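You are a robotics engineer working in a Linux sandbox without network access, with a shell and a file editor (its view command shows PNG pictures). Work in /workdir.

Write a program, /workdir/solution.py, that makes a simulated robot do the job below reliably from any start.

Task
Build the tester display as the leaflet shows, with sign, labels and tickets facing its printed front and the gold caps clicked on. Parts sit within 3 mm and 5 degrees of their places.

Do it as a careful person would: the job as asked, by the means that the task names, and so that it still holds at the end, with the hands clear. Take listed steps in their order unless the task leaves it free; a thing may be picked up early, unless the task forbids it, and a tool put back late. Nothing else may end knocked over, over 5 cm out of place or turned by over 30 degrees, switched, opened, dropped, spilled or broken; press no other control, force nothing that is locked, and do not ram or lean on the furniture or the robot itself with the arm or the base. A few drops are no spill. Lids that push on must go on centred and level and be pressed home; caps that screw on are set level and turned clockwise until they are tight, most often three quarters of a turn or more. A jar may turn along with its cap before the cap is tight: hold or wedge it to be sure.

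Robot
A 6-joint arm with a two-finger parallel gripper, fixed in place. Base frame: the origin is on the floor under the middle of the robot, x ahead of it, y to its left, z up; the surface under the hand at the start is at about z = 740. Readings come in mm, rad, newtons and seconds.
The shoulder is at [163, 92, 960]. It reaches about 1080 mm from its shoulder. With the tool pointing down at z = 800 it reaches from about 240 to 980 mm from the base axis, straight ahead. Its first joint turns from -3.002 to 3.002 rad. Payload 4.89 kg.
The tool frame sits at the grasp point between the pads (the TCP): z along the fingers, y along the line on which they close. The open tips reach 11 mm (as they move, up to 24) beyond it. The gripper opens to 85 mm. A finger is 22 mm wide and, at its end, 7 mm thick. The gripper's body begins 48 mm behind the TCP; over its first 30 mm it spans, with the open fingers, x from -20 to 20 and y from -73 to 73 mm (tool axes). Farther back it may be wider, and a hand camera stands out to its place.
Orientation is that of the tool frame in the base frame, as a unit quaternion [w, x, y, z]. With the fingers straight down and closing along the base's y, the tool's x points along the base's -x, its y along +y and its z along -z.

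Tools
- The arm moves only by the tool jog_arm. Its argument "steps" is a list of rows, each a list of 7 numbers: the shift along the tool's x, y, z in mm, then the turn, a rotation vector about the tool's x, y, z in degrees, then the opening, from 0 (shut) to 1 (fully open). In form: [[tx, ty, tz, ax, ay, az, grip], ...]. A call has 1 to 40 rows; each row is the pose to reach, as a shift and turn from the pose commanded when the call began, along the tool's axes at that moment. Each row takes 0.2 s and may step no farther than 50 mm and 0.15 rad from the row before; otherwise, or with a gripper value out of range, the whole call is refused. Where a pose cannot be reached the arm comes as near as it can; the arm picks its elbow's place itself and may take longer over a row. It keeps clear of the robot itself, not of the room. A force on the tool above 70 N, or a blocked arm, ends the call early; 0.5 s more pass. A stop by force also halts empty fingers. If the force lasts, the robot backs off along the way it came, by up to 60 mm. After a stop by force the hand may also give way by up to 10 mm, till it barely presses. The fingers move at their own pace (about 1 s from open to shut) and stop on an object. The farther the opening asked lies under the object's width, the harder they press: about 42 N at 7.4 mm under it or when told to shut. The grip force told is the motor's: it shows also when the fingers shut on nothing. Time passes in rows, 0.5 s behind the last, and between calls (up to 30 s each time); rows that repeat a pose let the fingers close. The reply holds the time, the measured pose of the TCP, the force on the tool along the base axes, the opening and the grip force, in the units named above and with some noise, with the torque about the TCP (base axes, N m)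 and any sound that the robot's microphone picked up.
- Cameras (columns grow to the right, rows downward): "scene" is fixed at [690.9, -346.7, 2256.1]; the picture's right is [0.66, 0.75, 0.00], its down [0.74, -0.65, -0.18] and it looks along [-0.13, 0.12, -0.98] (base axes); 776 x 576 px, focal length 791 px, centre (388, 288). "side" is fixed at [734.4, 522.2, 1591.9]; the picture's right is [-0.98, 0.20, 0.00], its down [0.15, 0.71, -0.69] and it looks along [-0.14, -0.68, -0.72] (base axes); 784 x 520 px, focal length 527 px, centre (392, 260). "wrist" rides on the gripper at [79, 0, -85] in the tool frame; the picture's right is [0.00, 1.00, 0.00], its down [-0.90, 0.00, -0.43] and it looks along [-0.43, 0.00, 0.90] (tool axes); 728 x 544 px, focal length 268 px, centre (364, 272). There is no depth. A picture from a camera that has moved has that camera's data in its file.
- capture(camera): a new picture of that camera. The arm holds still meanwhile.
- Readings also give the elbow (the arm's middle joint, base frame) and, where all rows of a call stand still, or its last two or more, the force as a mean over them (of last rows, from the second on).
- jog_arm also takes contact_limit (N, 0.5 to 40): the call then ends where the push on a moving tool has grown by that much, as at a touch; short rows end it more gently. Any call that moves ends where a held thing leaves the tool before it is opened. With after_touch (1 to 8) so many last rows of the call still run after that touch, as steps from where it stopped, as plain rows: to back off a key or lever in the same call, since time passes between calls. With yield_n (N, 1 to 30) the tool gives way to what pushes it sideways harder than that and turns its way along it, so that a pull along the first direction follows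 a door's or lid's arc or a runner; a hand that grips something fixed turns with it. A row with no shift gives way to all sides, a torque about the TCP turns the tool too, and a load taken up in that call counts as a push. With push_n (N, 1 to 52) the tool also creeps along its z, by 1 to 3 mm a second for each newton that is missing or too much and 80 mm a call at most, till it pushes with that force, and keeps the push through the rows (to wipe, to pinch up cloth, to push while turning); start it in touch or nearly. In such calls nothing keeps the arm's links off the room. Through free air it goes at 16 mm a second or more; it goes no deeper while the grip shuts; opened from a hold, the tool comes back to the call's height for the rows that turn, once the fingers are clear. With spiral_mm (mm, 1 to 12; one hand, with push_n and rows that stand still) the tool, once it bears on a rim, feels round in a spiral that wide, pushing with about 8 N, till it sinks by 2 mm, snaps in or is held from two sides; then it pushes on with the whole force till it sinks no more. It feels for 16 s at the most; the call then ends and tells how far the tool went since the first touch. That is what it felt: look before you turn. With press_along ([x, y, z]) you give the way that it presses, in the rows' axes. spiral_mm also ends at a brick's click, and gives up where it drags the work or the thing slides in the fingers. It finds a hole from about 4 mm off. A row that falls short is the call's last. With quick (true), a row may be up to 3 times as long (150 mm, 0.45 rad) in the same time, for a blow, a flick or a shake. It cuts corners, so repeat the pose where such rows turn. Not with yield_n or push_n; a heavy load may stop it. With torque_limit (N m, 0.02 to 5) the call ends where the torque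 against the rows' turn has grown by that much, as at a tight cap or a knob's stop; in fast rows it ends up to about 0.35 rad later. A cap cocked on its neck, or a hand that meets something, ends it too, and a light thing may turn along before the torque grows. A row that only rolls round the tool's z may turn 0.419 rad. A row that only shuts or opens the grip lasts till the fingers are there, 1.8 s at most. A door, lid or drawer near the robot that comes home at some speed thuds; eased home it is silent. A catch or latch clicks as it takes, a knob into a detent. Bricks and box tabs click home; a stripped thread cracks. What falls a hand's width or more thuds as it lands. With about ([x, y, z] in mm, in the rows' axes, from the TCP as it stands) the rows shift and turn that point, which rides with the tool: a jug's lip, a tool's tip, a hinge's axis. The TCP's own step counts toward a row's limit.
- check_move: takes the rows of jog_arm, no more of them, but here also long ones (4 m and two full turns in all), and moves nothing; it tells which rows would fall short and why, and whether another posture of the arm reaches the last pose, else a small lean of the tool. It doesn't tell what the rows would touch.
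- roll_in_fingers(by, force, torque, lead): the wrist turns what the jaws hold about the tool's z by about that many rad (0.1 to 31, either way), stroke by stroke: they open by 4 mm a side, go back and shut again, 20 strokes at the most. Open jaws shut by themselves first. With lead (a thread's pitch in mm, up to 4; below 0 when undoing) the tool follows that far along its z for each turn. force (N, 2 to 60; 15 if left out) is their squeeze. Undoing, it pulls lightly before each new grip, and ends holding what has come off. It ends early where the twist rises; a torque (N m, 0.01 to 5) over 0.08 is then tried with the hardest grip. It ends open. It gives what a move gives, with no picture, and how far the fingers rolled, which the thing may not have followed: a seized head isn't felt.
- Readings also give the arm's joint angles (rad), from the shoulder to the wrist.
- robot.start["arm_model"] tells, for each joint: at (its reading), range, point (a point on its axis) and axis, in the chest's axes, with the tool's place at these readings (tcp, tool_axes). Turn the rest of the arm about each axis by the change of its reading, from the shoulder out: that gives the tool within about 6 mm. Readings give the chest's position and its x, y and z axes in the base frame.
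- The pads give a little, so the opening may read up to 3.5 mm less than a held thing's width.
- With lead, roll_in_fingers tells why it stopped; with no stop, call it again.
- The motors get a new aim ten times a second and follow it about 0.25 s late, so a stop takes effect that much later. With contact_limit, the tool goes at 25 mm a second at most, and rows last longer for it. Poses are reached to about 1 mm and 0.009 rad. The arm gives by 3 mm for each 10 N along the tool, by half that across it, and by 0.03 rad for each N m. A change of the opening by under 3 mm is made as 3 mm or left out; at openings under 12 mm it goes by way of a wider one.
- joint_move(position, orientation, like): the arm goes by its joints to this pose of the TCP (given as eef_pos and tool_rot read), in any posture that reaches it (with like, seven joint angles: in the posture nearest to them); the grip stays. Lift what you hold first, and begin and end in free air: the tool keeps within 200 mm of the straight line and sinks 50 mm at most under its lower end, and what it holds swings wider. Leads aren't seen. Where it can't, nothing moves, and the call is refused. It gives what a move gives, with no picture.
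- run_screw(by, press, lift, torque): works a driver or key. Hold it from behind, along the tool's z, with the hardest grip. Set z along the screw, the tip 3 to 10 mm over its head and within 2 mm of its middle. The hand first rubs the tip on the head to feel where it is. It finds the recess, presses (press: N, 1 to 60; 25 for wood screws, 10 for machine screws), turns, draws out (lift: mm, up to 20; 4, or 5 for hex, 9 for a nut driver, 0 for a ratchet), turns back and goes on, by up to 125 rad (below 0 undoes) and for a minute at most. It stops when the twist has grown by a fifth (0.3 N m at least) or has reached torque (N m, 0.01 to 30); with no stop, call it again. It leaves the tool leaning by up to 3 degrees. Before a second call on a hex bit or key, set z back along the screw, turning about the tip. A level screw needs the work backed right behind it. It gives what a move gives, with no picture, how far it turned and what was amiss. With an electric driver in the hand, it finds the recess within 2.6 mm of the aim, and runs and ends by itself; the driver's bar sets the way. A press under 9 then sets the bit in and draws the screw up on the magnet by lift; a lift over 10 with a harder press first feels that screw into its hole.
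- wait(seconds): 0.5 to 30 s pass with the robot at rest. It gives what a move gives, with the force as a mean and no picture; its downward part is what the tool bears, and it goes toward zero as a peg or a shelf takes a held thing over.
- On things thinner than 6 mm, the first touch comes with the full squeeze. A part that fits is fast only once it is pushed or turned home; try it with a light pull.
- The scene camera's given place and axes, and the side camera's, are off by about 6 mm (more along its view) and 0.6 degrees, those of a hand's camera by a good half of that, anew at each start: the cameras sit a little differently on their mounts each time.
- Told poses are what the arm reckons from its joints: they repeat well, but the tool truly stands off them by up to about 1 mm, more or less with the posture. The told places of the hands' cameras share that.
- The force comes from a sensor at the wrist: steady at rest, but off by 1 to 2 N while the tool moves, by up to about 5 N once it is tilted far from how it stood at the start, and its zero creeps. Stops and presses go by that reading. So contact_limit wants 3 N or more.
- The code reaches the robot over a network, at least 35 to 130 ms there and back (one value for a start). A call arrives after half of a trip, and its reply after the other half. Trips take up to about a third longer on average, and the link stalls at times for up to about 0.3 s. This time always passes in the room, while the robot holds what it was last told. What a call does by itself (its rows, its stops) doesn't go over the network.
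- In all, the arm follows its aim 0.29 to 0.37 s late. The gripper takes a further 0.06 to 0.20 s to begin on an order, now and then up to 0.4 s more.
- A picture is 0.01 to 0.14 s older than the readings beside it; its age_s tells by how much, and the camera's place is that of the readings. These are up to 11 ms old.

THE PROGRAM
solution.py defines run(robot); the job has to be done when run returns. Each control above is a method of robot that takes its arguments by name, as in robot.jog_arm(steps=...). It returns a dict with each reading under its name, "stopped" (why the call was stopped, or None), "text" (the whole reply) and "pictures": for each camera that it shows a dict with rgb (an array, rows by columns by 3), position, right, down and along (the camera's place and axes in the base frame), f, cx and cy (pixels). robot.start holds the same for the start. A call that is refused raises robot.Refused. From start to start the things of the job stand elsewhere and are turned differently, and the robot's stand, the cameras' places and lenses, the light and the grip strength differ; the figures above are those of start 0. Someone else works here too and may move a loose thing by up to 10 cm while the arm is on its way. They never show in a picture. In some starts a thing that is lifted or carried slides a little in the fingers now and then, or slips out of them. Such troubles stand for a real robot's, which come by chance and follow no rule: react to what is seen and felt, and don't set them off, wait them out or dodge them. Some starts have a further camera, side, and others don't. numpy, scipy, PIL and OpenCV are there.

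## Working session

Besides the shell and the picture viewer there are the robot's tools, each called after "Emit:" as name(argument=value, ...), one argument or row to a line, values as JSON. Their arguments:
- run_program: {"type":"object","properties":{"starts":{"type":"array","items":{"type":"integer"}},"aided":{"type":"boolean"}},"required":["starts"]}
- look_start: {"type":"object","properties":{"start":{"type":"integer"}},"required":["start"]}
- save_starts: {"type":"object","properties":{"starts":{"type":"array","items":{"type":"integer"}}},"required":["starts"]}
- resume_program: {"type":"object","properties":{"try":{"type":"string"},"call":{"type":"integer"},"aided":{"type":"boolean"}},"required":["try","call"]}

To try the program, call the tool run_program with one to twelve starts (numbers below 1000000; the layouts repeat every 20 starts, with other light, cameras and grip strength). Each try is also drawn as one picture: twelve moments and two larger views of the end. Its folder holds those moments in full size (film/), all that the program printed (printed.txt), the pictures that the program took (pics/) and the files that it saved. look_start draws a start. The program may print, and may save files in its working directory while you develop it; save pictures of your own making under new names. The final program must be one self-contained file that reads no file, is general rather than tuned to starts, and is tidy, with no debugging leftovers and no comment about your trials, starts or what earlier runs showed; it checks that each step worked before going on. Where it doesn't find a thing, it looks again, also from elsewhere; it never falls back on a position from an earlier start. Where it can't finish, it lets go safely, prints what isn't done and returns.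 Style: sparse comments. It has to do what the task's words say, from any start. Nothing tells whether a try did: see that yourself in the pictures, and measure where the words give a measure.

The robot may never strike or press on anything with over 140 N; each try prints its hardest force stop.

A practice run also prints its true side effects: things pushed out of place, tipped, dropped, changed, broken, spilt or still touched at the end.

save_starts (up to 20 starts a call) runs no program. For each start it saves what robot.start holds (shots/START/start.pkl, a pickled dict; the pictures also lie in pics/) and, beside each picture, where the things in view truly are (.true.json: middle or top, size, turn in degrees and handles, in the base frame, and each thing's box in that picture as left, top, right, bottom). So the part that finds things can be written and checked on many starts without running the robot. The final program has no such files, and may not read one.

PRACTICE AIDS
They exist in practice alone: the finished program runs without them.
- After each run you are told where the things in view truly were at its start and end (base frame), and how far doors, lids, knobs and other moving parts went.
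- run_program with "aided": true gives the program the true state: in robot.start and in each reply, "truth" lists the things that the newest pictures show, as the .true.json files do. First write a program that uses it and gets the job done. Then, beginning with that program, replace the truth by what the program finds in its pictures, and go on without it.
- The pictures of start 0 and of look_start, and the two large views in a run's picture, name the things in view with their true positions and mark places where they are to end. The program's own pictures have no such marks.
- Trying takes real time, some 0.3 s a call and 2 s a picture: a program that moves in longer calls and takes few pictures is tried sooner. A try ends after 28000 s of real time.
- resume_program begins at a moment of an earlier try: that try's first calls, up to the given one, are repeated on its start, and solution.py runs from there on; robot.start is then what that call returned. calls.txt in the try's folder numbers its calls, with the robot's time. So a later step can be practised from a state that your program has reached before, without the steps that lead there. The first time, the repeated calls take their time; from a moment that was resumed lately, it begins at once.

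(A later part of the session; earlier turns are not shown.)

```bash
cd /workdir; cat dev/p4.py; cat dev/p2.py
```

```text
# ---------------------------------------------------------------- the arm

FULL_OPENING = 85.0
# The elbow's stretch (1 is straight), the first and the last joint's angles, and balls round the wrist.
Posture = collections.namedtuple("Posture", "stretch swing roll balls")


def tip_reach(opening):
    """How far the finger tips stand beyond the TCP."""
    return 24.3 - 0.94 * (57.15 - np.sqrt(57.15 ** 2 - (opening / 2 - 4.9) ** 2))


def finger_solids(opening):
    inner, tip = opening / 2, tip_reach(opening)
    solids = [Solid((-20, -42, -100), (20, 42, -48))]
    for s in (-1, 1):
        solids += [Solid((-11, s * inner, tip - 38), (11, s * (inner + 7), tip)),
                   Solid((-8, s * inner, tip - 42), (8, s * (inner + 13), tip - 6)),
                   Solid((-14, s * inner, -45), (14, s * (inner + 30), tip - 41)),
                   Solid((-20, s * inner / 2, -60), (20, s * (inner + 8), -36)),
                   Solid((-14, s * 30, -84), (14, s * (62 + opening / 8), tip - 62))]
    return solids


@functools.lru_cache(None)
def hand_points(opening):
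    solids = finger_solids(opening) + [Solid((-55, -15, -120), (-32, 15, -83)),
                                       Solid((35, -15, -125), (97, 15, -83))]
    return np.vstack([s.surface(7) for s in solids] + [drum(38, -200, -100).surface(12)])


def yaw_and_swing(tool):
    """A tool's turn about the vertical, and its lean as a rotation vector after that turn."""
    down = tool[:3, :3] @ pointing_down()[:3, :3].T
    _, _, z, w = Rotation.from_matrix(down).as_quat()
    yaw = np.degrees(2 * np.arctan2(z, w))
    return yaw, untwist(turn(z=-yaw) @ frame(down))[3:]


def between(a, b, step, angle_step, spins=0):
    """Tool poses from a to b that start and end gently, with so many full turns added to the yaw."""
    (yaw, swing), (last_yaw, last_swing) = yaw_and_swing(a), yaw_and_swing(b)
    turning, leaning, way = wrap(last_yaw - yaw) + 360 * spins, last_swing - swing, b[:3, 3] - a[:3, 3]
    count = int(np.ceil(1.6 * max(norm(way) / step, (abs(turning) + norm(leaning)) / angle_step) + 1e-3))
    return [standing(a[:3, 3] + t * way, yaw + t * turning) @ turn(*swing + t * leaning) @ pointing_down()
            for t in (1 - np.cos(np.pi * np.arange(1, count + 1) / count)) / 2]


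def way_out(tool):
    """Upward, but not against either finger."""
    return unit(UP - tool[:3, 1] * tool[2, 1])


class Arm:
    """Moves the tool, keeps track of the commanded pose, and knows what the arm reaches."""

    def __init__(self, robot):
        self.robot, self.snapped, self.barred = robot, False, []
        self.read(robot.start)
        self.aim, self.opening = self.pose, FULL_OPENING
        model = robot.start["arm_model"]
        point, axis, tcp = np.array(model["point"]), np.array(model["axis"]), np.array(model["tcp"])
        self.shoulder = point[0] + robot.start["chest position"]
        self.upper = norm(np.cross(point[3] - point[1], axis[1]))
        self.fore = norm(np.cross(point[4] - point[3], axis[1]))
        self.length = (tcp - point[5]) @ axis[6]
        self.wrist = abs((tcp - point[4]) @ axis[5])
        self.offset = (tcp - self.length * axis[6] - point[0]) @ axis[1]
        self.roll_limit = np.degrees(model["range"][6][1]) - 10

    def read(self, reply):
        self.reply = reply
        w, x, y, z = reply["tool_rot"]
        self.pose = frame(Rotation.from_quat([x, y, z, w]).as_matrix(), reply["eef_pos"])
        self.width = reply["width"]
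        self.snapped |= "snap" in str(reply.get("heard"))

    def posture(self, pose):
        along = pose[:3, 2]
        centre = pose[:3, 3] - self.length * along
        out = centre - self.shoulder
        swing = np.arctan2(out[1], out[0]) - np.arcsin(min(1, self.offset / norm(out[:2])))
        side = np.array([-np.sin(swing), np.cos(swing), 0])
        back = unit(np.cross(side, along))
        roll = np.degrees(np.arctan2(np.cross(back, pose[:3, 0]) @ along, back @ pose[:3, 0]))
        joint = centre + self.wrist * back
        span = joint - self.offset * side - self.shoulder
        cosine = (norm(span) ** 2 + self.fore ** 2 - self.upper ** 2) / (2 * norm(span) * self.fore)
        elbow = turn(*side * np.degrees(np.arccos(min(1, cosine))))[:3, :3] @ -unit(span)
        end = joint - self.offset * side
        balls = [centre - 20 * along, centre + 50 * back, joint + 20 * back, (joint + end) / 2, end,
                 end - 20 * side, end + 70 * elbow, end + 140 * elbow]
        return Posture(norm(span) / (self.upper + self.fore), np.degrees(swing), roll, np.array(balls))

    def reaches(self, pose, slack=0.0):
        stretch, swing, roll, balls = self.posture(pose)
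        return (0.24 - slack < stretch < 0.992 + slack / 3 and abs(roll) < self.roll_limit + 400 * slack
                and swing > -103 - 200 * slack and all(slack or norm(balls[2] - ball) > 50 for ball in self.barred))

    def sweep(self, a, b, step=44.0, angle_step=7.5):
        """Poses from a to b, turning the way that the last joint allows."""
        short = between(a, b, step, angle_step)
        rolls = np.array([self.posture(pose).roll for pose in [a] + short])
        spins = int(np.round((np.unwrap(rolls, period=360)[-1] - rolls[-1]) / 360))
        return between(a, b, step, angle_step, spins) if spins else short

    def jog(self, poses, **options):
        """One call. Returns why it stopped, or None."""
        start = self.aim
        rows = [[*map(float, untwist(inv(start) @ pose)), self.opening / FULL_OPENING] for pose in poses]
        try:
            self.read(self.robot.jog_arm(steps=rows, **options))
        except self.robot.Refused as refusal:
            raise Trouble(f"a move was refused ({refusal})") from refusal
        stopped = self.reply["stopped"]
        way = unit(poses[-1][:3, 3] - start[:3, 3])
        if stopped and "row's line" in stopped and np.allclose(start[:3, :3], poses[-1][:3, :3]):
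            self.aim = shift(*way * (way @ (self.pose[:3, 3] - start[:3, 3]))) @ start
        elif stopped:
            self.aim = self.pose
        else:
            self.aim = poses[-1]
        dbg("  jog", len(rows), options, untwist(inv(self.aim) @ self.pose), self.reply["force"], self.width, self.reply["grip_force"], stopped and stopped[:90], self.reply.get("heard", ""), level=2)  #dbg
        return stopped

    def follow(self, poses):
        """Goes through poses in free air."""
        while poses:
            count = 1
            while count < min(len(poses), 40) and norm(untwist(inv(self.aim) @ poses[count])[3:]) < 170:
                count += 1
            stopped = self.jog(poses[:count])
            if stopped:
                raise Trouble(f"a move stopped ({stopped})")
            short = untwist(inv(self.aim) @ self.pose)
            if norm(short[:3]) > 12 or norm(short[3:]) > 6:
                self.aim = self.pose
                self.barred.append(self.posture(poses[-1]).balls[2])
                raise NoWay("a move fell short")
            poses = poses[count:]
        error = untwist(inv(self.aim) @ self.pose)
        self.aim = self.aim @ twist(error * np.where(np.abs(error) > (1, 1, 1, 0.5, 0.5, 0.5), 1, 0.25))

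    def glide(self, pose, step=25.0):
        self.follow(self.sweep(self.aim, pose, step))

    def settle(self, pose, tolerance=0.45):
        """Goes to a pose close by and trims what the joints' friction leaves."""
        self.glide(pose)
        for _ in range(3):
            error = (pose[:3, 3] - self.pose[:3, 3]) * (1, 1, 0)
            if norm(error) < tolerance:
                break
            self.jog([shift(*0.7 * error) @ self.aim])

    def advance(self, way, limit, step=5.0):
        """Shifts by way until the force has grown by limit. Tells whether it did."""
        count = int(np.clip(np.ceil(norm(way) / step), 1, 40))
        stopped = self.jog([shift(*way * (i + 1) / count) @ self.aim for i in range(count)],
                           contact_limit=limit)
        if stopped and "force" not in stopped:
            raise Trouble(f"a move stopped ({stopped})")
        return bool(stopped)

    def press(self, force, way=np.zeros(3)):
        """Pushes down with a force while it shifts by way, and comes up again."""
        self.jog([shift(*way * i / 12) @ self.aim for i in range(1, 13)], push_n=force,
                 press_along=[float(-c) for c in self.aim[2, :3]])
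        self.jog(between(self.aim, raised(self.aim, 20 + 0.6 * force), 15, 5))
        self.aim = self.pose

    def grip(self, opening):
        self.opening = float(np.clip(opening, 0, FULL_OPENING))
        self.jog([self.aim])

    def holds(self):
        self.jog([self.aim] * 4)
        return self.width > 1.2 and self.reply["grip_force"] > 2.5


# ---------------------------------------------------------------- the kit and the leaflet

TABLE_Z = 740.0
MAT_SIZE, MAT_THICKNESS = (866.0, 320.0), 9.0
BASE_THICKNESS, LEAFLET_WIDTH, WALL_Y = 26.0, 420.0, 485.0
POST_X, POST_Y, SUPPORT_X, SHELF_Y, POT_Y, TICKET_Y = 107.5, 71.0, 118.0, 21.0, -41.0, -78.0
POT_XS, TESTER_XS = (-96.0, -32.0, 32.0, 96.0), (-81.0, -27.0, 27.0, 81.0)
POST_TOP, GROOVE, SHOULDER, SHELF_TOP = 210.0, 60.0, 66.0, 18.0
LABEL_HALF_ANGLE, LABEL_HEIGHTS = 52.0, np.arange(19.0, 56.0, 1.5)
LID_WORDS = {"green": ("sage", 22.8, 9.6), "blue": ("almond", 29.1, 6.6), "brown": ("shea", 26.1, 10.5)}


class Plate(Shape):
    """A white board with slots (x, y, width, depth) and round wells (x, y, radius) in its top."""

    def __init__(self, size, bottom, top, slots, wells):
        self.size, self.slots, self.wells = size, slots, wells
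        edges = [rectangle(*size, top, spacing=5)]
        edges += [rectangle(w, d, top, x, y, hole=True) for x, y, w, d in slots]
        edges += [circle(r, top, x, y, hole=True, count=28) for x, y, r in wells]
        super().__init__([block(*size, bottom, top)], edges, bright=True)

    def over_holes(self, points):
        x, y = points[:, :2].T
        return np.any([(np.abs(x - a) < w / 2) & (np.abs(y - b) < d / 2) for a, b, w, d in self.slots]
                      + [np.hypot(x - a, y - b) < radius for a, b, radius in self.wells], axis=0)

    def drawing(self, cell):
        x, y = grid_of(np.array(self.size) / 2 + 9, cell / 3)
        shade = np.where((np.abs(x) < self.size[0] / 2) & (np.abs(y) < self.size[1] / 2), 1.0, 0.55)
        for cx, cy, width, depth in self.slots:
            shade[(np.abs(x - cx) < width / 2) & (np.abs(y - cy) < depth / 2)] = 0.3
        for cx, cy, radius in self.wells:
            shade[np.hypot(x - cx, y - cy) < radius] = 0.8
        return cv2.resize(shade.astype(np.float32), None, fx=1 / 3, fy=1 / 3,
                          interpolation=cv2.INTER_AREA)


def grid_of(half, cell):
    return np.meshgrid(*[np.arange(-(h // cell), h // cell + 1) * cell for h in half])


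def post_shape():
    middle = POST_TOP / 2
    edges = prism([(-10, -9, middle), (10, -9, middle), (10, 9, middle), (-10, 9, middle)],
                  (0, 0, middle))
    edges = edges[(edges[:, 0] < 9.9) | (np.abs(edges[:, 1]) > 3.9) | (edges[:, 2] < middle)]
    mouth = [(10, -3.9, POST_TOP), (4, -3.9, POST_TOP), (4, 3.9, POST_TOP), (10, 3.9, POST_TOP)]
    return Shape([block(20, 18, 0, POST_TOP), drum(3.1, POST_TOP, POST_TOP + 9)],
                 [edges] + [line(a, b, UP) for a, b in zip(mouth, mouth[1:])])


def stepped(width, shoulder, upper_width, top):
    half = [(width / 2, 0), (width / 2, shoulder), (upper_width / 2, shoulder), (upper_width / 2, top)]
    return half + [(-a, z) for a, z in half[::-1]]


def spots(xs, ys, zs):
    return np.array(list(itertools.product(xs, ys, zs)), float)


@dataclass(eq=False)
class Kind:
    shape: Shape
    core: np.ndarray            # points well inside it, to find it by its colour
    widths: dict                # tool yaw in its frame: width between the pads
    grips: list                 # x and height of the grip's middle, and how far the tips go beyond
    margins: tuple = (14, 12)   # how much wider the fingers open to take it and to leave it
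    rack: tuple = None          # width, depth and height of its share of the rack that it comes in
    squeeze: float = 10         # how far under its width the fingers are sent
    spins: tuple = (0,)         # the turns in which it fits its place
    leans: tuple = (0, 10, -10, 15, 20, -20, 25, -25, 30, -30, 35, -35, 40, -40)
    pinches: tuple = ()         # frames and widths at which to take it when it has fallen
    twins: tuple = ((0, 0),)    # flips and turns after which it looks much the same
    prints: tuple = ()          # other colours than its own, and the solids within which it has them
    plain: float = 0.65         # the share of its outline that a good view bears out at least
    search: tuple = (1, 1)      # how widely to feel for its hole, along its x and y
    play: tuple = (0, 0)        # how far it can lean in its hole, about its x and y

    @property
    def round(self):
        return self.shape.solids[0].round

    def twin(self, flip, spin):
        body = {POST: POST_TOP, CAP: 12}.get(self, self.shape.height)
        return shift(z=body / 2) @ turn(y=flip) @ turn(z=spin) @ shift(z=-body / 2)


def all_round(width):
    return dict.fromkeys(ANY_WAY, width)


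def end_to_end(middle, length, x=0.0):
    return shift(x, 0, middle) @ turn(x=90), {90: length, -90: length}


ANY_WAY = tuple(range(-180, 180, 10))
END_FOR_END = ((0, 0), (180, 0))
FOUR_WAYS = tuple(itertools.product((0, 180), (0, 180)))
BASE = Plate((272.4, 182.3), -BASE_THICKNESS, 0,
             [(s * POST_X, POST_Y, 20.5, 18.3) for s in (-1, 1)]
             + [(s * SUPPORT_X, SHELF_Y, 8.4, 58.3) for s in (-1, 1)]
             + [(x, TICKET_Y, 40.8, 3.5) for x in POT_XS[:3]], [(x, POT_Y, 21.8) for x in POT_XS])
MAT = Shape([block(*MAT_SIZE, -MAT_THICKNESS, 0)], [rectangle(*MAT_SIZE, 0, hole=True, spacing=10)],
            bright=True)
RACK_FLOOR = 4.0

POST_WIDTHS = {0: 20, 180: 20, 90: 18, -90: 18}
POST = Kind(post_shape(), spots([0], [0], range(40, 205, 20)), POST_WIDTHS, [(0, 194, 15)],
            rack=(64, 46, 22), play=(2.6, 2.6), pinches=[(shift(z=z), POST_WIDTHS) for z in (185, 160, 130)],
            twins=tuple(itertools.product((0, 180), (0, 180, 90, -90))))
SIGN = Kind(Shape([block(206, 3, 0, 58), block(184, 3, 58, 88)],
                  [prism([(a, 0, z) for a, z in stepped(205.6, 58, 183.6, 88)], (0, 1.5, 0)),
                   loop([(-90, -1.5, 2), (90, -1.5, 2), (90, -1.5, 86), (-90, -1.5, 86)],
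                        (0, -1, 0), None)]),
            spots([-84, -36, 0, 40, 84], [0], [20, 76]), {90: 3, -90: 3},
            [(x, 70, 15) for x in (0, 15, -15, 25, -25, 35, -35)], (18, 14), rack=(236, 36, 17),
            pinches=[end_to_end(29, 58, x) for x in (96, -96, 99, -99)],
            twins=FOUR_WAYS, prints=[("white", block(220, 9, -9, 99)), ("sign", block(180, 2.5, 2, 86, y=-2)),
                                     ("gold", drum(21, 0.7, 4).at(shift(-61, 0, 44) @ turn(x=90)))])
CAP = Kind(Shape([drum(12.4, 0, 12)], [circle(12.4, 0, face=-UP), circle(12.4, 12, face=0 * UP),
                                       circle(3.3, 0, hole=True, face=-UP, count=12)], dome=(10.9, 12.5)),
           spots([-6, 0, 6], [-6, 0, 6], [11]), all_round(24.8), [(0, 8, 6), (0, 9, 3.5), (0, 10, 2.5)],
           spins=ANY_WAY, leans=(0, 10, -10, 20, -20, 30, -30), twins=END_FOR_END,
           pinches=[(shift(z=10), all_round(24.8)), end_to_end(11.7, 23.4)])
SUPPORT = Kind(Shape([block(8, 58, 0, SHOULDER), block(8, 28, SHOULDER, 84)],
                     [prism([(0, a, z) for a, z in stepped(57.8, 65.6, 28, 83.6)], (4, 0, 0))]),
               spots([0], [-22, 0, 22], [25, 42, 60]), {0: 8, 180: 8}, [(0, 66, 15)],
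               rack=(64, 82, 15), spins=(0, 180), play=(2, 2),
               pinches=[(shift(z=55), {0: 8, 180: 8}), (shift(z=76), {90: 28, -90: 28}),
                        (shift(z=45), {90: 58, -90: 58})])
SHELF = Kind(Plate((268.1, 56.2), 0, SHELF_TOP, [(s * SUPPORT_X, 0, 8.9, 28.9) for s in (-1, 1)],
                   [(x, 0, 15.9) for x in TESTER_XS]),
             None, {0: 31, 180: 31}, [(0, 14, 3.5)], (16, 12), spins=(0, 180), leans=(0, 6, 9))
TESTER = Kind(Shape([drum(14.9, 2, 67), drum(10.4, 72, 86.5)],
                    [circle(10.4, 86.5), circle(14.9, 1.5, face=-UP)]),
              np.vstack([spots([-5, 5], [-5, 5], [68, 80]), spots([-8, 8], [0], [8])]),
              all_round(30), [(0, 60, 8)], (12, 8),
              pinches=[(shift(z=z), all_round(width)) for z, width in ((54, 30), (32, 30), (80, 20.8))],
              twins=END_FOR_END, prints=[("white", block(24, 12, 17, 57, y=-14))])
POT = Kind(Shape([drum(20.6, 1, 24), drum(21.2, 24, 34.7), drum(20, 34.7, 36)],
                 [circle(20, 36), circle(21.2, 34.7), circle(21.2, 24, face=-UP), circle(20.3, 0.3, face=-UP)]),
           np.vstack([circle(16, 30, count=10)[:, :3], circle(16, 8, count=6)[:, :3]]),
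           all_round(42), [(0, 28, 8)], (12, 8), squeeze=3, twins=END_FOR_END, plain=0.5,
           pinches=[(shift(z=20), all_round(42)), end_to_end(18, 36)])
CUP = Kind(Shape([drum(20.9, 0, 45)],
                 [circle(20.9, 45), circle(19.6, 45, hole=True), circle(20.9, 0, face=-UP)]),
           np.vstack([circle(15, 45, count=10)[:, :3], circle(7, 45, count=4)[:, :3]]),
           all_round(41.8), [(0, 34, 10)], (12, 8), spins=ANY_WAY,
           pinches=[(shift(z=24), all_round(41.8))], twins=END_FOR_END, plain=0.5,
           prints=[("mirror", drum(25, -2, 47))])
TICKET = Kind(Shape([block(40, 3, 0, 27.8)],
                    [prism([(-19.9, 0, 0), (19.9, 0, 0), (19.9, 0, 27.7), (-19.9, 0, 27.7)],
                           (0, 1.5, 0))]),
              spots([-16, -8, 0, 8, 16], [0], [24]), {0: 40, 180: 40}, [(0, 20, 6)], (12, 8),
              rack=(84, 36, 11), squeeze=3, twins=FOUR_WAYS, search=(0.45, 0.9), play=(7, 0),
              pinches=[(shift(z=z), {0: 40, 180: 40}) for z in (22, 25, 14)] + [end_to_end(13.9, 27.8)])

# Hue, its tolerance, and the range of saturation.
COLOURS = {"mat": (211, 25, 0.10, 0.42), "wood": (26, 9, 0.40, 0.90), "sign": (156, 20, 0.22, 1),
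           "gold": (42, 8, 0.45, 1), "pink": (340, 18, 0.33, 1), "teal": (179, 14, 0.36, 1),
           "orange": (28, 9, 0.62, 1), "purple": (268, 20, 0.30, 1), "green": (118, 26, 0.20, 1),
           "blue": (220, 12, 0.45, 1), "brown": (18, 9, 0.28, 0.85), "steel": (0, 999, -1, 0.16),
           "white": (0, 999, -1, 0.09), "dark": (0, 999, -1, 1)}
BRIGHTNESS = {"steel": (25, 160), "white": (90, 999), "dark": (-1, 35)}


@dataclass(eq=False)
class Part:
    """A part, its place on the base, how deep it sinks in there, and the parts that take it."""
    name: str
    kind: Kind
    colour: str
    place: np.ndarray
    depth: float
    hosts: tuple = ()
    pose: np.ndarray = None     # None while it isn't known where it is
    home: np.ndarray = None     # where it stood in its rack
    last_seen: np.ndarray = None
    misses: tuple = ()          # tool poses in which the fingers failed to get it
    doubted: bool = False
    done: bool = False
    clicked: bool = False
    flaw: str = None

    @property
    def colours(self):
        return list(dict.fromkeys([self.colour] + [colour for colour, _ in self.kind.prints]))

    @property
    def own_colours(self):
        return (self.colour, "white") if self.kind is SIGN else (self.colour,)

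    @property
    def fallen(self):
        return tilt(self.pose) > 20

    def at_home(self, pose):
        return self.home is not None and norm((pose - self.home)[:3, 3]) < 6 and tilt(pose) < 8

    def veil(self, pose):
        """The height under which it shows no outline: a standing cup mirrors what it stands on."""
        return pose[2, 3] + 35 if self.kind is CUP and tilt(pose) < 20 else -np.inf

    def lose(self, pose=None):
        self.last_seen = apply(self.pose if pose is None else pose, self.kind.shape.middle)
        self.pose = None

    def solids(self):
        return [solid.at(self.pose) for solid in self.kind.shape.bulk]


def leaflet():
    """The parts in the order of the leaflet's steps 2 to 9; step 1 is the base."""
    sides = (("left", -1), ("right", 1))
    post_foot = support_foot = -18.0
    post_top, shelf_foot = post_foot + POST_TOP, support_foot + SHOULDER
    posts = [Part(f"{side} post", POST, "wood", standing((s * POST_X, POST_Y, post_foot), 90 + 90 * s),
                  -post_foot) for side, s in sides]
    sign = Part("sign", SIGN, "sign", shift(0, POST_Y, post_top - GROOVE), GROOVE, posts)
    caps = [Part(f"{side} cap", CAP, "gold", shift(s * POST_X, POST_Y, post_top), 9, [post])
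            for (side, s), post in zip(sides, posts)]
    supports = [Part(f"{side} support", SUPPORT, "wood", shift(s * SUPPORT_X, SHELF_Y, support_foot),
                     -support_foot) for side, s in sides]
    shelf = Part("shelf", SHELF, "white", shift(0, SHELF_Y, shelf_foot), 20, supports)
    testers = [Part(f"{colour} tester", TESTER, colour, shift(x, SHELF_Y, shelf_foot + SHELF_TOP - 12),
                    12, [shelf]) for colour, x in zip(("pink", "teal", "orange", "purple"), TESTER_XS)]
    creams = list(zip(("green", "blue", "brown"), POT_XS))
    pots = [Part(f"{colour} pot", POT, colour, shift(x, POT_Y, -8), 8) for colour, x in creams]
    cup = Part("steel cup", CUP, "steel", shift(POT_XS[3], POT_Y, -8), 8)
    tickets = [Part(f"{colour} ticket", TICKET, colour, shift(x, TICKET_Y, -8), 8) for colour, x in creams]
    return [*posts, sign, *caps, *supports, shelf, *testers, *pots, cup, *tickets]
```

```bash
cd /workdir; cat dev/exp.sh dev/tilts.py dev/build.sh dev/tail.py; cat runs/024_start228/dbg.txt | head -60
```

```text
#!/bin/bash
# exp.sh statefile <<< body  : builds a throw-away experiment that starts from a saved state
cd /workdir; dev/build.sh $1 >/dev/null
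{ echo "def _run(robot):"; echo "    b = Builder(robot); _load(b, _S['resume']); P = {p.name: p for p in b.parts}; arm = b.arm"; sed 's/^/    /'; } >> solution.py
python3 -m py_compile solution.py
import glob,pickle,sys,os,collections
for d in sorted(sum([glob.glob('/workdir/runs/'+p+'_*') for p in sys.argv[1:]],[])):
    S=collections.defaultdict(list)
    for f in sorted(glob.glob(d+'/truth/*.pkl')):
        for t in pickle.load(open(f,'rb')):
            if 'ticket' in t['name']:
                st=('S' if abs(t['centre'][2]-781)<1.5 else 'R' if abs(t['centre'][2]-767)<1.5 else '-',t['tilt'])
                L=S[t['name'].split()[0]]
                if st[0]!='-' and (not L or L[-1][1]!=st): L.append((int(os.path.basename(f)[:4]),st))
    if any(s[0]=='S' for L in S.values() for _,s in L):
        print(d.split('/')[-1],' | '.join(k+' '+' '.join(f'{s[0]}{s[1]}@{n}' for n,s in L[-6:]) for k,L in S.items()))
#!/bin/bash
# [INJ=file] build.sh [clean | statefile]
cd /workdir
if [ "$1" = clean ]; then cat dev/p[1-9].py | grep -v '#dbg$' > solution.py
else cat dev/p[1-9].py dev/tail.py $INJ > solution.py
  if [ -n "$1" ]; then echo "RESUME = '$(realpath $1)'" >> solution.py; else echo "RESUME = None" >> solution.py; fi
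fi
python3 -m py_compile solution.py && wc -l solution.py


# ---- debugging trailer
import os as _os, pickle as _pickle, time as _time, traceback as _tb
np.set_printoptions(precision=2, suppress=True, linewidth=220)
_S = {"calls": 0, "time": 0.0, "views": [], "file": None}


def _fmt(a):
    if isinstance(a, (float, np.floating)):
        return f"{a:.2f}"
    if isinstance(a, (list, tuple)):
        return "[" + " ".join(_fmt(x) for x in a) + "]"
    return str(a)


def dbg(*a, level=1):
    if _S["file"] is None:
        _S["file"] = open("dbg.txt", "a")
    _S["file"].write(f"{level} #{_S['calls']} t={_S['time']:.0f} c={_time.process_time():.0f} " + " ".join(_fmt(x) for x in a) + "\n")
    _S["file"].flush()


_print = print
if __name__ != "__main__":
    def print(*a):
        dbg("PRINT", *a)
        if str(a[0]).startswith(("The display", "Not done", "Stopped", "Trace")):
            _print(str(a[0])[:200])


def dbg_view(view):
    _os.makedirs("views", exist_ok=True)
    d = dict(view.__dict__)
    d["rgb"] = np.clip(view.rgb, 0, 255).astype(np.uint8)
    d["blockers"] = [(s.half, s.round, s.pose) for s in view.blockers]
    _pickle.dump(d, open(f"views/{_S['calls']:04d}.pkl", "wb"))


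_PF = ("pose", "home", "misses", "last_seen", "doubted", "done", "clicked", "flaw")


def _dump(b):
    return dict(leaflet=b.leaflet, mat=b.mat, base=b.base, error=b.error, surveyed=b.surveyed, upset=b.upset,
                balance=b.balance, sharpening=b.sharpening, mounts=b.mounts, held=b.held and b.held.name, hold=b.hold,
                grasp=b.grasp and (b.grasp.tool, b.grasp.width, b.grasp.opening),
                parts={p.name: {k: getattr(p, k) for k in _PF} for p in b.parts}, aim=b.arm.aim, opening=b.arm.opening,
                start={k: v for k, v in _S["start"].items() if k != "pictures"}, calls=_S["calls"])


def _load(b, d):
    b.mat, b.base, b.error, b.balance, b.mounts, b.hold = (d[k] for k in ("mat", "base", "error", "balance", "mounts", "hold"))
    b.surveyed, b.upset = d.get("surveyed", True), d.get("upset", False)
    b.leaflet, b.sharpening = d.get("leaflet"), d.get("sharpening", 0.0)
    b.grasp = d.get("grasp") and Grasp(*(*d["grasp"], 40)[:3])
    racks = [p[:3, 3] for h, r, p in d.get("racks", [])]
    b.parts = [p for p in b.parts if p.name in d["parts"]]
    for p in b.parts:
        v = d["parts"][p.name]
            p.__dict__.update(v)
        else:
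            p.pose, p.done = v
            p.clicked = p.done and p.kind is CAP
            old = [q for h, r, q in d["racks"] if p.kind.rack and np.allclose(2 * h, p.kind.rack)]
            if old:
                q = old[[o.name for o in b.parts if o.kind is p.kind].index(p.name)]
                p.home = standing((*q[:2, 3], b.mat[2, 3] + RACK_FLOOR), heading(q))
        if p.name == d["held"]:
            b.held = p
    b.arm.aim, b.arm.opening, b.extra = d["aim"], d["opening"], d.get("extra")


def dbg_state(b, name, **extra):
    _os.makedirs("states", exist_ok=True)
    _pickle.dump(dict(_dump(b), extra=extra), open(f"states/{_S['calls']:04d}_{name.replace(' ', '_')}.pkl", "wb"))


class _Spy:
    def __init__(self, robot):
        self._r, self.start, self.Refused = robot, robot.start, robot.Refused

    def __getattr__(self, name):
        def call(**k):
            _S["calls"] += 1
            if _S["calls"] - _S["first"] == MAX_CALLS:
                raise RuntimeError("too many calls")
            b, todo = _S.get("builder"), _S.get("inject", [])
            hit = [t for t in todo if b and b.held and t[0] == b.held.name]
            if hit and name == "jog_arm" and len(k["steps"]) >= 8 and any(f.name == "travel" for f in _tb.extract_stack()):
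                todo.remove(hit[0])
                rows, g = k["steps"], k["steps"][0][6]
                n = max(1, min(len(rows) - 2, int(hit[0][1] * len(rows))))
                wide = min(1.0, (b.arm.width + 12) / 85)
                self._r.jog_arm(steps=rows[:n] + [row[:6] + [wide] for row in rows[n:n + 2]])
                r = dict(self._r.jog_arm(steps=[[0, 0, 0, 0, 0, 0, wide]] * 3 + [[0, 0, 0, 0, 0, 0, g]]), stopped="injected drop")
                _S["calls"] += 1
                dbg("INJECTED", hit[0][0], untwist(inv(b.mat) @ b.arm.pose))
                return r
            r = getattr(self._r, name)(**k)
            if "time" in r:
                _S["time"] = r["time"]
            if r.get("truth"):
                _S["truth"] = r["truth"]
                if name == "capture":
                    _os.makedirs("truth", exist_ok=True)
                    _pickle.dump(r["truth"], open(f"truth/{_S['calls']:04d}.pkl", "wb"))
            if name != "capture":
                open("texts.txt", "a").write(f"#{_S['calls']} {r['text']}\n")
            return r
        return call


_run = run
INJECT = {}
MAX_CALLS = 1300
ONLY = False


def run(robot):
    spy = _Spy(robot)
    _S["start"] = dict(robot.start)
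    _S["inject"] = list(INJECT.get(int(_os.getcwd().split("start")[-1]), []))
    if INJECT:
        see_to = Builder.see_to

        def lenient(self, part):
            wanted = [p for p in self.parts if p.name in dict(mine)]
            if ONLY and not (part in wanted or any(part in p.hosts or any(part in h.hosts for h in p.hosts) for p in wanted)):
                return
            try:
                see_to(self, part)
            except Trouble as t:
                dbg("GAVE UP", t)
                if any(part in other.hosts for other in self.parts):
                    raise
                self.parts = [p for p in self.parts if p is not part]
        fault, mine = Builder.fault, list(_S["inject"])
        Builder.fault = lambda self, part, *a: fault(self, part, *a) if part.done else None
        Builder.see_to = lenient
    if RESUME:
        d = _pickle.load(open(RESUME, "rb"))
        _S["calls"], _S["resume"] = d["calls"], d
        _S["start"] = spy.start = {**d["start"], **robot.start}
    _S["first"] = _S["calls"]
    try:
        _run(spy)
    except Exception:
        dbg(_tb.format_exc())
        _print(_tb.format_exc()[-300:])
1 #417 t=0 c=1 plan green ticket width 40 slants 0.00 0.00 yaw -0.00 goal 0 [-102.  -12.   18.    0.    0.   -0.] 0.14
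2 #417 t=0 c=1  travel 0.12 85 15 [ 299.07 -185.6    82.81] [12.13 18.00]
2 #418 t=713 c=1   jog 15 {} [ 0.42 -0.44 -0.19 -0.21  0.09 -0.02] [-0.10 0.10 1.50] 50.70 0.10 None 
2 #419 t=713 c=1  travel 0.12 85 3 [ 299.11 -125.6    67.81] [18.00 16.37]
2 #420 t=715 c=1   jog 3 {} [-0.18  0.19  0.11 -0.17  0.19 -0.02] [-0.80 0.40 0.60] 50.70 0.00 None 
1 #421 t=715 c=1 hover [ 0.3   0.12 -0.01 -0.   -0.   -0.39] 0.88
2 #421 t=715 c=1 marks green ticket 0.02 0.00
2 #421 t=715 c=1 neighbour blue ticket 1.00
2 #421 t=715 c=1 neighbour brown ticket 0.83
2 #422 t=716 c=1   jog 1 {} [-0.2  -0.78 -0.01 -0.26 -0.02  0.06] [-0.40 0.50 1.40] 50.70 0.00 None 
2 #423 t=717 c=1   jog 1 {} [-0.07  0.08 -0.01 -0.19 -0.01  0.04] [-0.40 0.40 1.00] 50.70 0.00 None 
2 #424 t=718 c=1   jog 4 {'contact_limit': 6} [-0.36 -0.06  0.48 -0.19 -0.01  0.04] [-0.60 0.90 0.20] 50.70 0.00 None 
2 #425 t=719 c=1   jog 1 {} [-0.27  0.28  0.48 -0.26 -0.02  0.06] [-0.60 0.80 0.80] 50.70 0.00 None 
2 #426 t=721 c=1   jog 1 {} [-0.13  0.28  0.26  0.32  0.02  0.09] [-0.50 0.90 1.00] 40.00 20.40 None 
1 #426 t=721 c=1 gripped 40.00 [-0.50 0.90 1.00] [-0.19  0.36  0.38  0.26  0.02  0.1 ]
2 #427 t=723 c=1   jog 6 {} [ 0.22  0.11 -0.24  0.32  0.02  0.09] [-0.10 0.70 0.20] 40.00 20.60 None 
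2 #427 t=723 c=1  travel 0.12 85 20 [-101.84  -11.87   79.84] [18.00 11.96]
2 #428 t=728 c=1   jog 20 {} [ 0.61  0.01  0.74 -0.11  0.06 -0.21] [-0.30 0.10 1.10] 40.00 20.20 None 
1 #429 t=728 c=1 in hand [ 0.69  0.22 -0.82  0.05 -0.08  0.03] [0.57 0.63 0.65 0.45 -0.10 -0.12 0.53] 40.00
2 #429 t=728 c=1 base [ 0.1  -0.22  0.02  0.   -0.   -0.03] 0.88
2 #430 t=729 c=1   jog 1 {} [-0.1   0.28  0.45 -0.05 -0.06 -0.27] [-0.40 0.10 1.30] 40.00 20.40 None 
2 #431 t=730 c=1   jog 3 {'contact_limit': 4} [-0.38 -0.71  0.59 -0.04 -0.04 -0.21] [0.20 0.60 0.90] 40.00 19.80 None 
2 #432 t=731 c=1   jog 1 {} [-0.31 -0.64  0.39 -0.05 -0.06  0.19] [-0.10 0.40 0.90] 40.00 20.40 None 
2 #433 t=732 c=1   jog 1 {} [ 0.33 -0.01  0.29 -0.04 -0.04  0.15] [0.20 0.90 0.70] 40.00 20.50 None 
2 #434 t=733 c=1   jog 1 {} [ 0.58 -0.03  0.49 -0.04 -0.04  0.15] [-0.20 1.10 1.00] 40.00 20.00 None 
2 #435 t=736 c=1   jog 12 {'contact_limit': 4} [ 0.16 -0.17  0.   -0.04 -0.04  0.15] [0.00 0.00 1.50] 40.00 20.10 stopped in row 10: the force on the tool changed by as much as was asked; the commanded po 
1 #435 t=736 c=1 descent [0.00 0.00] -0.18 [0.00 0.00 1.50] None
2 #436 t=737 c=1   jog 1 {} [ 0.03 -0.14  0.59 -0.02 -0.09  0.24] [0.70 0.30 1.90] 40.00 20.60 None 
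2 #437 t=739 c=1   jog 13 {'contact_limit': 3} [-0.02 -0.03  0.44 -0.08  0.08  0.18] [-1.40 1.90 1.60] 40.00 20.10 stopped in row 10: the force on the tool changed by as much as was asked; the commanded po 
1 #437 t=739 c=1 LEAN 2.50 True [ 0.02  0.37 -0.37 -2.56  0.08 -0.24] 0.64 [ 0.36 -2.62 -0.3 ]
2 #438 t=740 c=1   jog 1 {} [-0.02 -0.03  0.44 -0.08  0.08  0.18] [-0.90 1.30 1.70] 48.10 0.00 None 
2 #439 t=742 c=1   jog 5 {} [ 0.5   0.01 -0.11 -0.08  0.08  0.18] [-0.60 0.60 0.20] 48.10 0.00 None 
1 #440 t=742 c=1 GLANCE green [-0.25 -0.26 -0.13 -4.05 -0.02 -0.09]
1 #440 t=742 c=1 plan blue ticket width 40 slants 0.00 0.00 yaw -0.00 goal 0 [-38. -12.  18.   0.   0.  -0.] 1.03
2 #441 t=743 c=1   jog 1 {} [ 0.31 -0.06 -0.18 -0.06  0.06  0.13] [-0.60 0.40 0.50] 52.20 0.00 None 
2 #441 t=743 c=1  travel 0.12 85 23 [ 374.05 -185.75   82.56] [16.98 18.00]
2 #442 t=749 c=1   jog 23 {} [-1.26 -0.57 -1.35  0.26  0.02 -0.22] [-0.30 1.00 0.80] 52.20 0.00 None 
2 #443 t=749 c=1  travel 0.12 85 3 [ 374.11 -125.75   67.56] [18.00 16.71]
2 #444 t=750 c=1   jog 3 {} [ 0.04  0.17  0.45  0.19  0.17 -0.11] [-0.80 0.90 -0.20] 52.20 0.10 None 
1 #445 t=750 c=1 hover [ 0.27  0.74 -0.28  0.   -0.   -0.63] 0.89
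2 #445 t=750 c=1 marks blue ticket 0.08 0.00
2 #445 t=750 c=1 neighbour brown ticket 0.97
2 #446 t=751 c=1   jog 1 {} [-0.06 -0.28  0.17  0.11 -0.04  0.03] [-0.40 -0.10 0.90] 52.20 0.10 None 
2 #447 t=753 c=1   jog 4 {'contact_limit': 6} [ 0.17 -0.14  0.02  0.08 -0.03  0.02] [0.10 0.60 0.50] 52.20 0.00 None 
2 #448 t=754 c=1   jog 1 {} [ 0.15 -0.35 -0.04  0.11 -0.04  0.03] [0.00 0.50 0.60] 52.20 0.00 None 
2 #449 t=755 c=1   jog 1 {} [ 0.11 -0.26 -0.03  0.08 -0.03  0.02] [0.20 0.60 0.80] 40.00 19.90 None 
1 #449 t=755 c=1 gripped 40.00 [0.20 0.60 0.80] [ 0.15 -0.35 -0.04  0.11 -0.04  0.03]
2 #450 t=757 c=1   jog 6 {} [ 0.26 -0.14 -0.43  0.08 -0.03  0.02] [0.10 1.00 0.40] 40.00 19.90 None 
2 #450 t=757 c=1  travel 0.12 85 20 [-37.78 -12.53  80.39] [18.00 13.14]
2 #451 t=762 c=1   jog 20 {} [ 0.26  0.15 -0.22 -0.26  0.03  0.12] [-0.30 0.70 0.80] 40.00 19.80 None 
1 #452 t=762 c=2 in hand [ 0.48  0.22 -0.15  0.04 -0.1   0.01] [0.77 0.74 0.75 0.49 -0.10 -0.12 0.62] 40.00
2 #452 t=762 c=2 base [ 0.15  0.08 -0.04  0.    0.    0.02] 0.92
2 #453 t=763 c=2   jog 1 {} [-0.06  0.48 -0.26 -0.3  -0.07  0.13] [-0.10 0.90 1.10] 40.00 20.00 None 
2 #454 t=765 c=2   jog 4 {'contact_limit': 4} [ 0.36 -0.09 -0.31 -0.22 -0.05  0.1 ] [0.00 0.60 0.70] 40.00 19.70 None 
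2 #455 t=766 c=2   jog 1 {} [ 0.29 -0.16 -0.31 -0.3  -0.07  0.13] [0.10 0.80 0.70] 40.00 19.70 None 
2 #456 t=768 c=2   jog 12 {'contact_limit': 4} [-0.06  0.02 -0.   -0.06 -0.25 -0.01] [0.10 -0.30 1.20] 40.00 20.00 stopped in row 11: the force on the tool changed by as much as was asked; the commanded po 
1 #456 t=768 c=2 descent [0.00 0.00] -0.49 [0.10 -0.30 1.20] None
2 #457 t=769 c=2   jog 1 {} [-0.34 -0.23  0.18  0.29  0.04  0.14] [1.40 -0.50 -0.20] 40.00 20.00 None 
2 #458 t=772 c=2   jog 13 {'contact_limit': 3} [-0.01 -0.03  0.25  0.16  0.18 -0.  ] [-1.40 1.60 0.30] 40.00 19.80 stopped in row 12: the force on the tool changed by as much as was asked; the commanded po 
1 #458 t=772 c=2 LEAN 2.50 True [ 0.23  0.61 -0.38 -2.69 -0.23 -0.03] 0.57 [ 0.5  -3.46  0.5 ]
```

```bash
cd /workdir; grep -n "def follow_base" -A22 dev/p5.py; sed -n 60,100p runs/024_start228/dbg.txt | grep -E "LEAN|GLANCE|SEEN" | head -20; python3 dev/tilts.py 024; tail -40 solution.py | head -40
```

```text
275:    def follow_base(self, views, span=3):
276-        hiding = self.held.solids() if self.held else []
277-        base, share = fit(BASE, self.base, views, (span, span, 0, 0, 0, span / 6), (5, 5, 1, 0, 0, 1),
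278-                          blockers=self.things(BASE) + hiding)
279-        dbg("base", untwist(inv(self.base) @ base), share, level=1 + (share > 0.8))  #dbg
280-        if share < 0.5:
281-            raise Trouble("the base isn't where it was")
282-        self.move_base(base)
283-
284-    def refit(self, part, pose, views, span):
285-        """A loose part's pose and the share of its outline that is borne out."""
286-        kind, askew = part.kind, tilt(pose) > 3
287-        yaw = 0 if kind.round and tilt(pose) < 8 else 10
288-        loose = np.array([30, 30, 0.6, 0, 0, yaw])
289-        spans = np.array([span, span, 0, 0, 0, min(span, yaw, 6)])
290-        racked = kind.rack and tilt(pose) < 8
291-        if kind is SIGN and racked:
292-            loose[3], spans[3] = 3, 4 * (span < 6)
293-        elif len(views) > 2 and askew:
294-            loose[2:5] = 4, 8, 8
295-        axes = standing(apply(pose, kind.shape.middle * (tilt(pose) > 20)), heading(pose))
296-        pose, share = fit(kind.shape, pose, views, spans, loose, axes,
297-                          blockers=self.things(part) + ([] if racked else self.racks()),
1 #458 t=772 c=2 LEAN 2.50 True [ 0.23  0.61 -0.38 -2.69 -0.23 -0.03] 0.57 [ 0.5  -3.46  0.5 ]
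1 #461 t=775 c=2 GLANCE blue [-0.04 -0.26 -0.26 -3.88  0.02 -0.26]
1 #482 t=804 c=2 LEAN 2.50 True [-0.45  0.5  -0.52 -2.59  0.09 -0.13] 0.42 [ 0.08 -3.46  0.4 ]
1 #485 t=807 c=2 GLANCE brown [-0.7  -0.22 -0.63 -3.55 -0.03 -0.47]
024_start228 green S3@440 S0@512 S3@593 S5@639 S4@688 S3@880 | blue S0@538 S7@553 S3@621 S5@639 S3@720 S4@811 | brown S6@560 S7@609 S3@660 S2@750 S5@850 S3@933
    try:
        _run(spy)
    except Exception:
        dbg(_tb.format_exc())
        _print(_tb.format_exc()[-300:])
RESUME = '/workdir/runs/023_start228/states/0417_before_green_ticket.pkl'
def _run(robot):
    b = Builder(robot); _load(b, _S['resume']); P = {p.name: p for p in b.parts}; arm = b.arm
    tickets = [p for p in b.parts if p.kind is TICKET]
    seat = Builder.seat
    def leaning(self, target, depth, tries):
        if not seat(self, target, depth, tries): return False
        lean = _S["lean"]
        if lean:
            hold = inv(self.hold); z = self.height_over(target)
            arm.settle(raised(target, z + 0.4) @ shift(z=4) @ turn(x=-lean) @ shift(z=-4) @ hold)
            f0 = np.array(arm.reply["force"]); p0 = arm.pose
            hit = arm.advance(np.sign(lean) * 3 * target[:3, 1], 3, 0.25)
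            dbg("LEAN", lean, hit, untwist(inv(target) @ arm.pose @ self.hold), (arm.pose - p0)[:3, 3] @ target[:3, 1], (arm.reply["force"] - f0) @ target[:3, :3])
        return True
    Builder.seat = leaning
    def report(tag):
        views = b.look_from([(apply(b.base, (x, -78, 10)), 150, yaw, 30) for x, yaw in ((-64, -60), (0, 60))])
        b.follow_base(views)
        T = {t["name"].split()[0]: t for t in _S["truth"] if "ticket" in t["name"]}
        for p in tickets:
            p.pose, share = b.seen_in_place(p, views, 1.5)
            t = T.get(p.colour)
            dbg("RESULT", tag, p.colour, "true", t and t["tilt"], "seen", untwist(inv(b.base @ p.place) @ p.pose), share)
    for lean in (2.5, 0, 2.5, -2.5, 3.5, 1.5):
        _S["lean"] = lean
        for p in tickets:
            p.done = False
            try:
                b.move(p)
                dbg("GLANCE", p.colour, untwist(inv(b.base @ p.place) @ b.seen_in_place(p, [b.look()], 1.5)[0]))
            except Trouble as t:
                dbg("TROUBLE", t); b.free_hand(); return
        robot.wait(seconds=25)
        report(lean)
```

```bash
cd /workdir; export OMP_NUM_THREADS=1; python3 dev/tilts.py 016 017 018 021 | cut -c1-220 | head -40; sed -n 297,345p dev/p5.py
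```

```text
017_start10 green R0@2 S0@430 | blue R0@2 S0@449 | brown R0@2 S0@470
017_start11 green R0@2 S0@417 | blue R0@2 S6@435 | brown R0@2 S0@453
017_start13 green R0@2 S7@408 | blue R0@2 S6@429 | brown R0@2 S3@449
017_start15 green R0@2 S0@413 S7@427 | blue R0@2 S7@432 | brown R0@2 S0@456
017_start21 green R0@2 S0@422 | blue R0@2 S0@450 | brown R0@2 S0@483
017_start22 green R0@2 S0@379 | blue R0@2 S0@400 S6@413 | brown R0@2 S7@418
017_start28 green R0@2 S0@377 | blue R0@2 S5@398 | brown R0@2 S2@416
017_start9 green R0@2 S0@380 | blue R0@2 S0@404 | brown R0@2 S0@422
018_start14 green R0@1 S0@437 | blue R0@1 S2@481 | brown R0@1 S0@520
018_start28 green R0@1 S0@499 | blue R0@1 S0@520 | brown R0@1 S0@544
021_start128 green R0@1 R3@748 S0@801 | blue R0@1 R180@1302 | brown R0@1
021_start136 green R0@1 S0@774 | blue R0@1 S3@798 | brown R0@1 S0@825
021_start137 green R0@1 S180@676 R0@783 S0@835 | blue R0@1 S7@877 | brown R0@1 S0@901
021_start138 green R0@1 S7@801 | blue R0@1 | brown R0@1 S0@936
                          blockers=self.things(part) + ([] if racked else self.racks()),
                          floor=self.mat[2, 3] + kind.rack[2] + 1 if racked else part.veil(pose))
        return self.rested(part, pose), share

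    def rested(self, part, pose):
        """The pose of a fallen part, put right on the surface that it lies on."""
        if tilt(pose) < 20:
            return pose
        shape, up = part.kind.shape, pose[2, :3]
        if norm(up - up.round()) * shape.radius < 1.5 and not part.kind.round:
            pose = pose @ shift(*shape.middle) @ turn(*np.degrees(np.cross(up.round(), up))) @ shift(*-shape.middle)
        air = gap(apply(pose, shape.skin), self.grounds(), 9)
        return raised(pose, -air * (abs(air) < 2))

    def rate(self, part, guess, views, span):
        pose, share = self.refit(part, guess, views, span)
        return pose, share * min(1.0, 0.4 + colour_share(part, pose, views, self.things(part)))

    def guesses(self, part, views):
        """Poses in which a part may be standing on the mat or in its rack."""
        kind, others = part.kind, self.things(part)
        if kind is SHELF:
            levels = (0, BASE_THICKNESS) if self.surveyed else (0,)
            return [find_plate(kind.shape, views, self.mat, level, 0.0, others) for level in levels]
        poses = [pose for pose in colour_peaks(kind, part.colour, views, self.mat)
                 if gap(apply(pose, [(0, 0, 12)]), others, 9) > 6
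                 and sum(view.shows(apply(pose, kind.core), others).mean() > 0.6 for view in views) > 1][:8]
        if kind is SIGN:
            poses += [pose @ shift(y=-2) @ turn(x=-3) for pose in poses]
        if kind is POT:
            for pose in list(poses):
                on_mat = apply(inv(self.mat), pose[:3, 3])
                over = np.abs(on_mat[:2]) - np.array(MAT_SIZE) / 2
                if over.max() > -5:
                    out = np.sign(on_mat) * np.r_[over == over.max(), 0]
                    poses.append(pose @ shift(*-5 * out - 4 * UP) @ turn(*14 * np.cross(UP, out)))
                    poses.append(raised(pose, -MAT_THICKNESS))
        return poses

    def locate(self, part, views):
        """The pose of a part that stands upright, and how well the views bear it out."""
        pose, score = None, 0.0
        for guess in self.guesses(part, views):
            if guess is not None and score < 0.85:
                pose, score = max((pose, score), self.rate(part, guess, views, 9), key=lambda f: f[1])
        dbg("located", part.name, None if pose is None else untwist(inv(self.mat) @ pose), score)  #dbg
        return None if pose is None else self.facing(part, pose, views), score

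    def alike(self, part):
```

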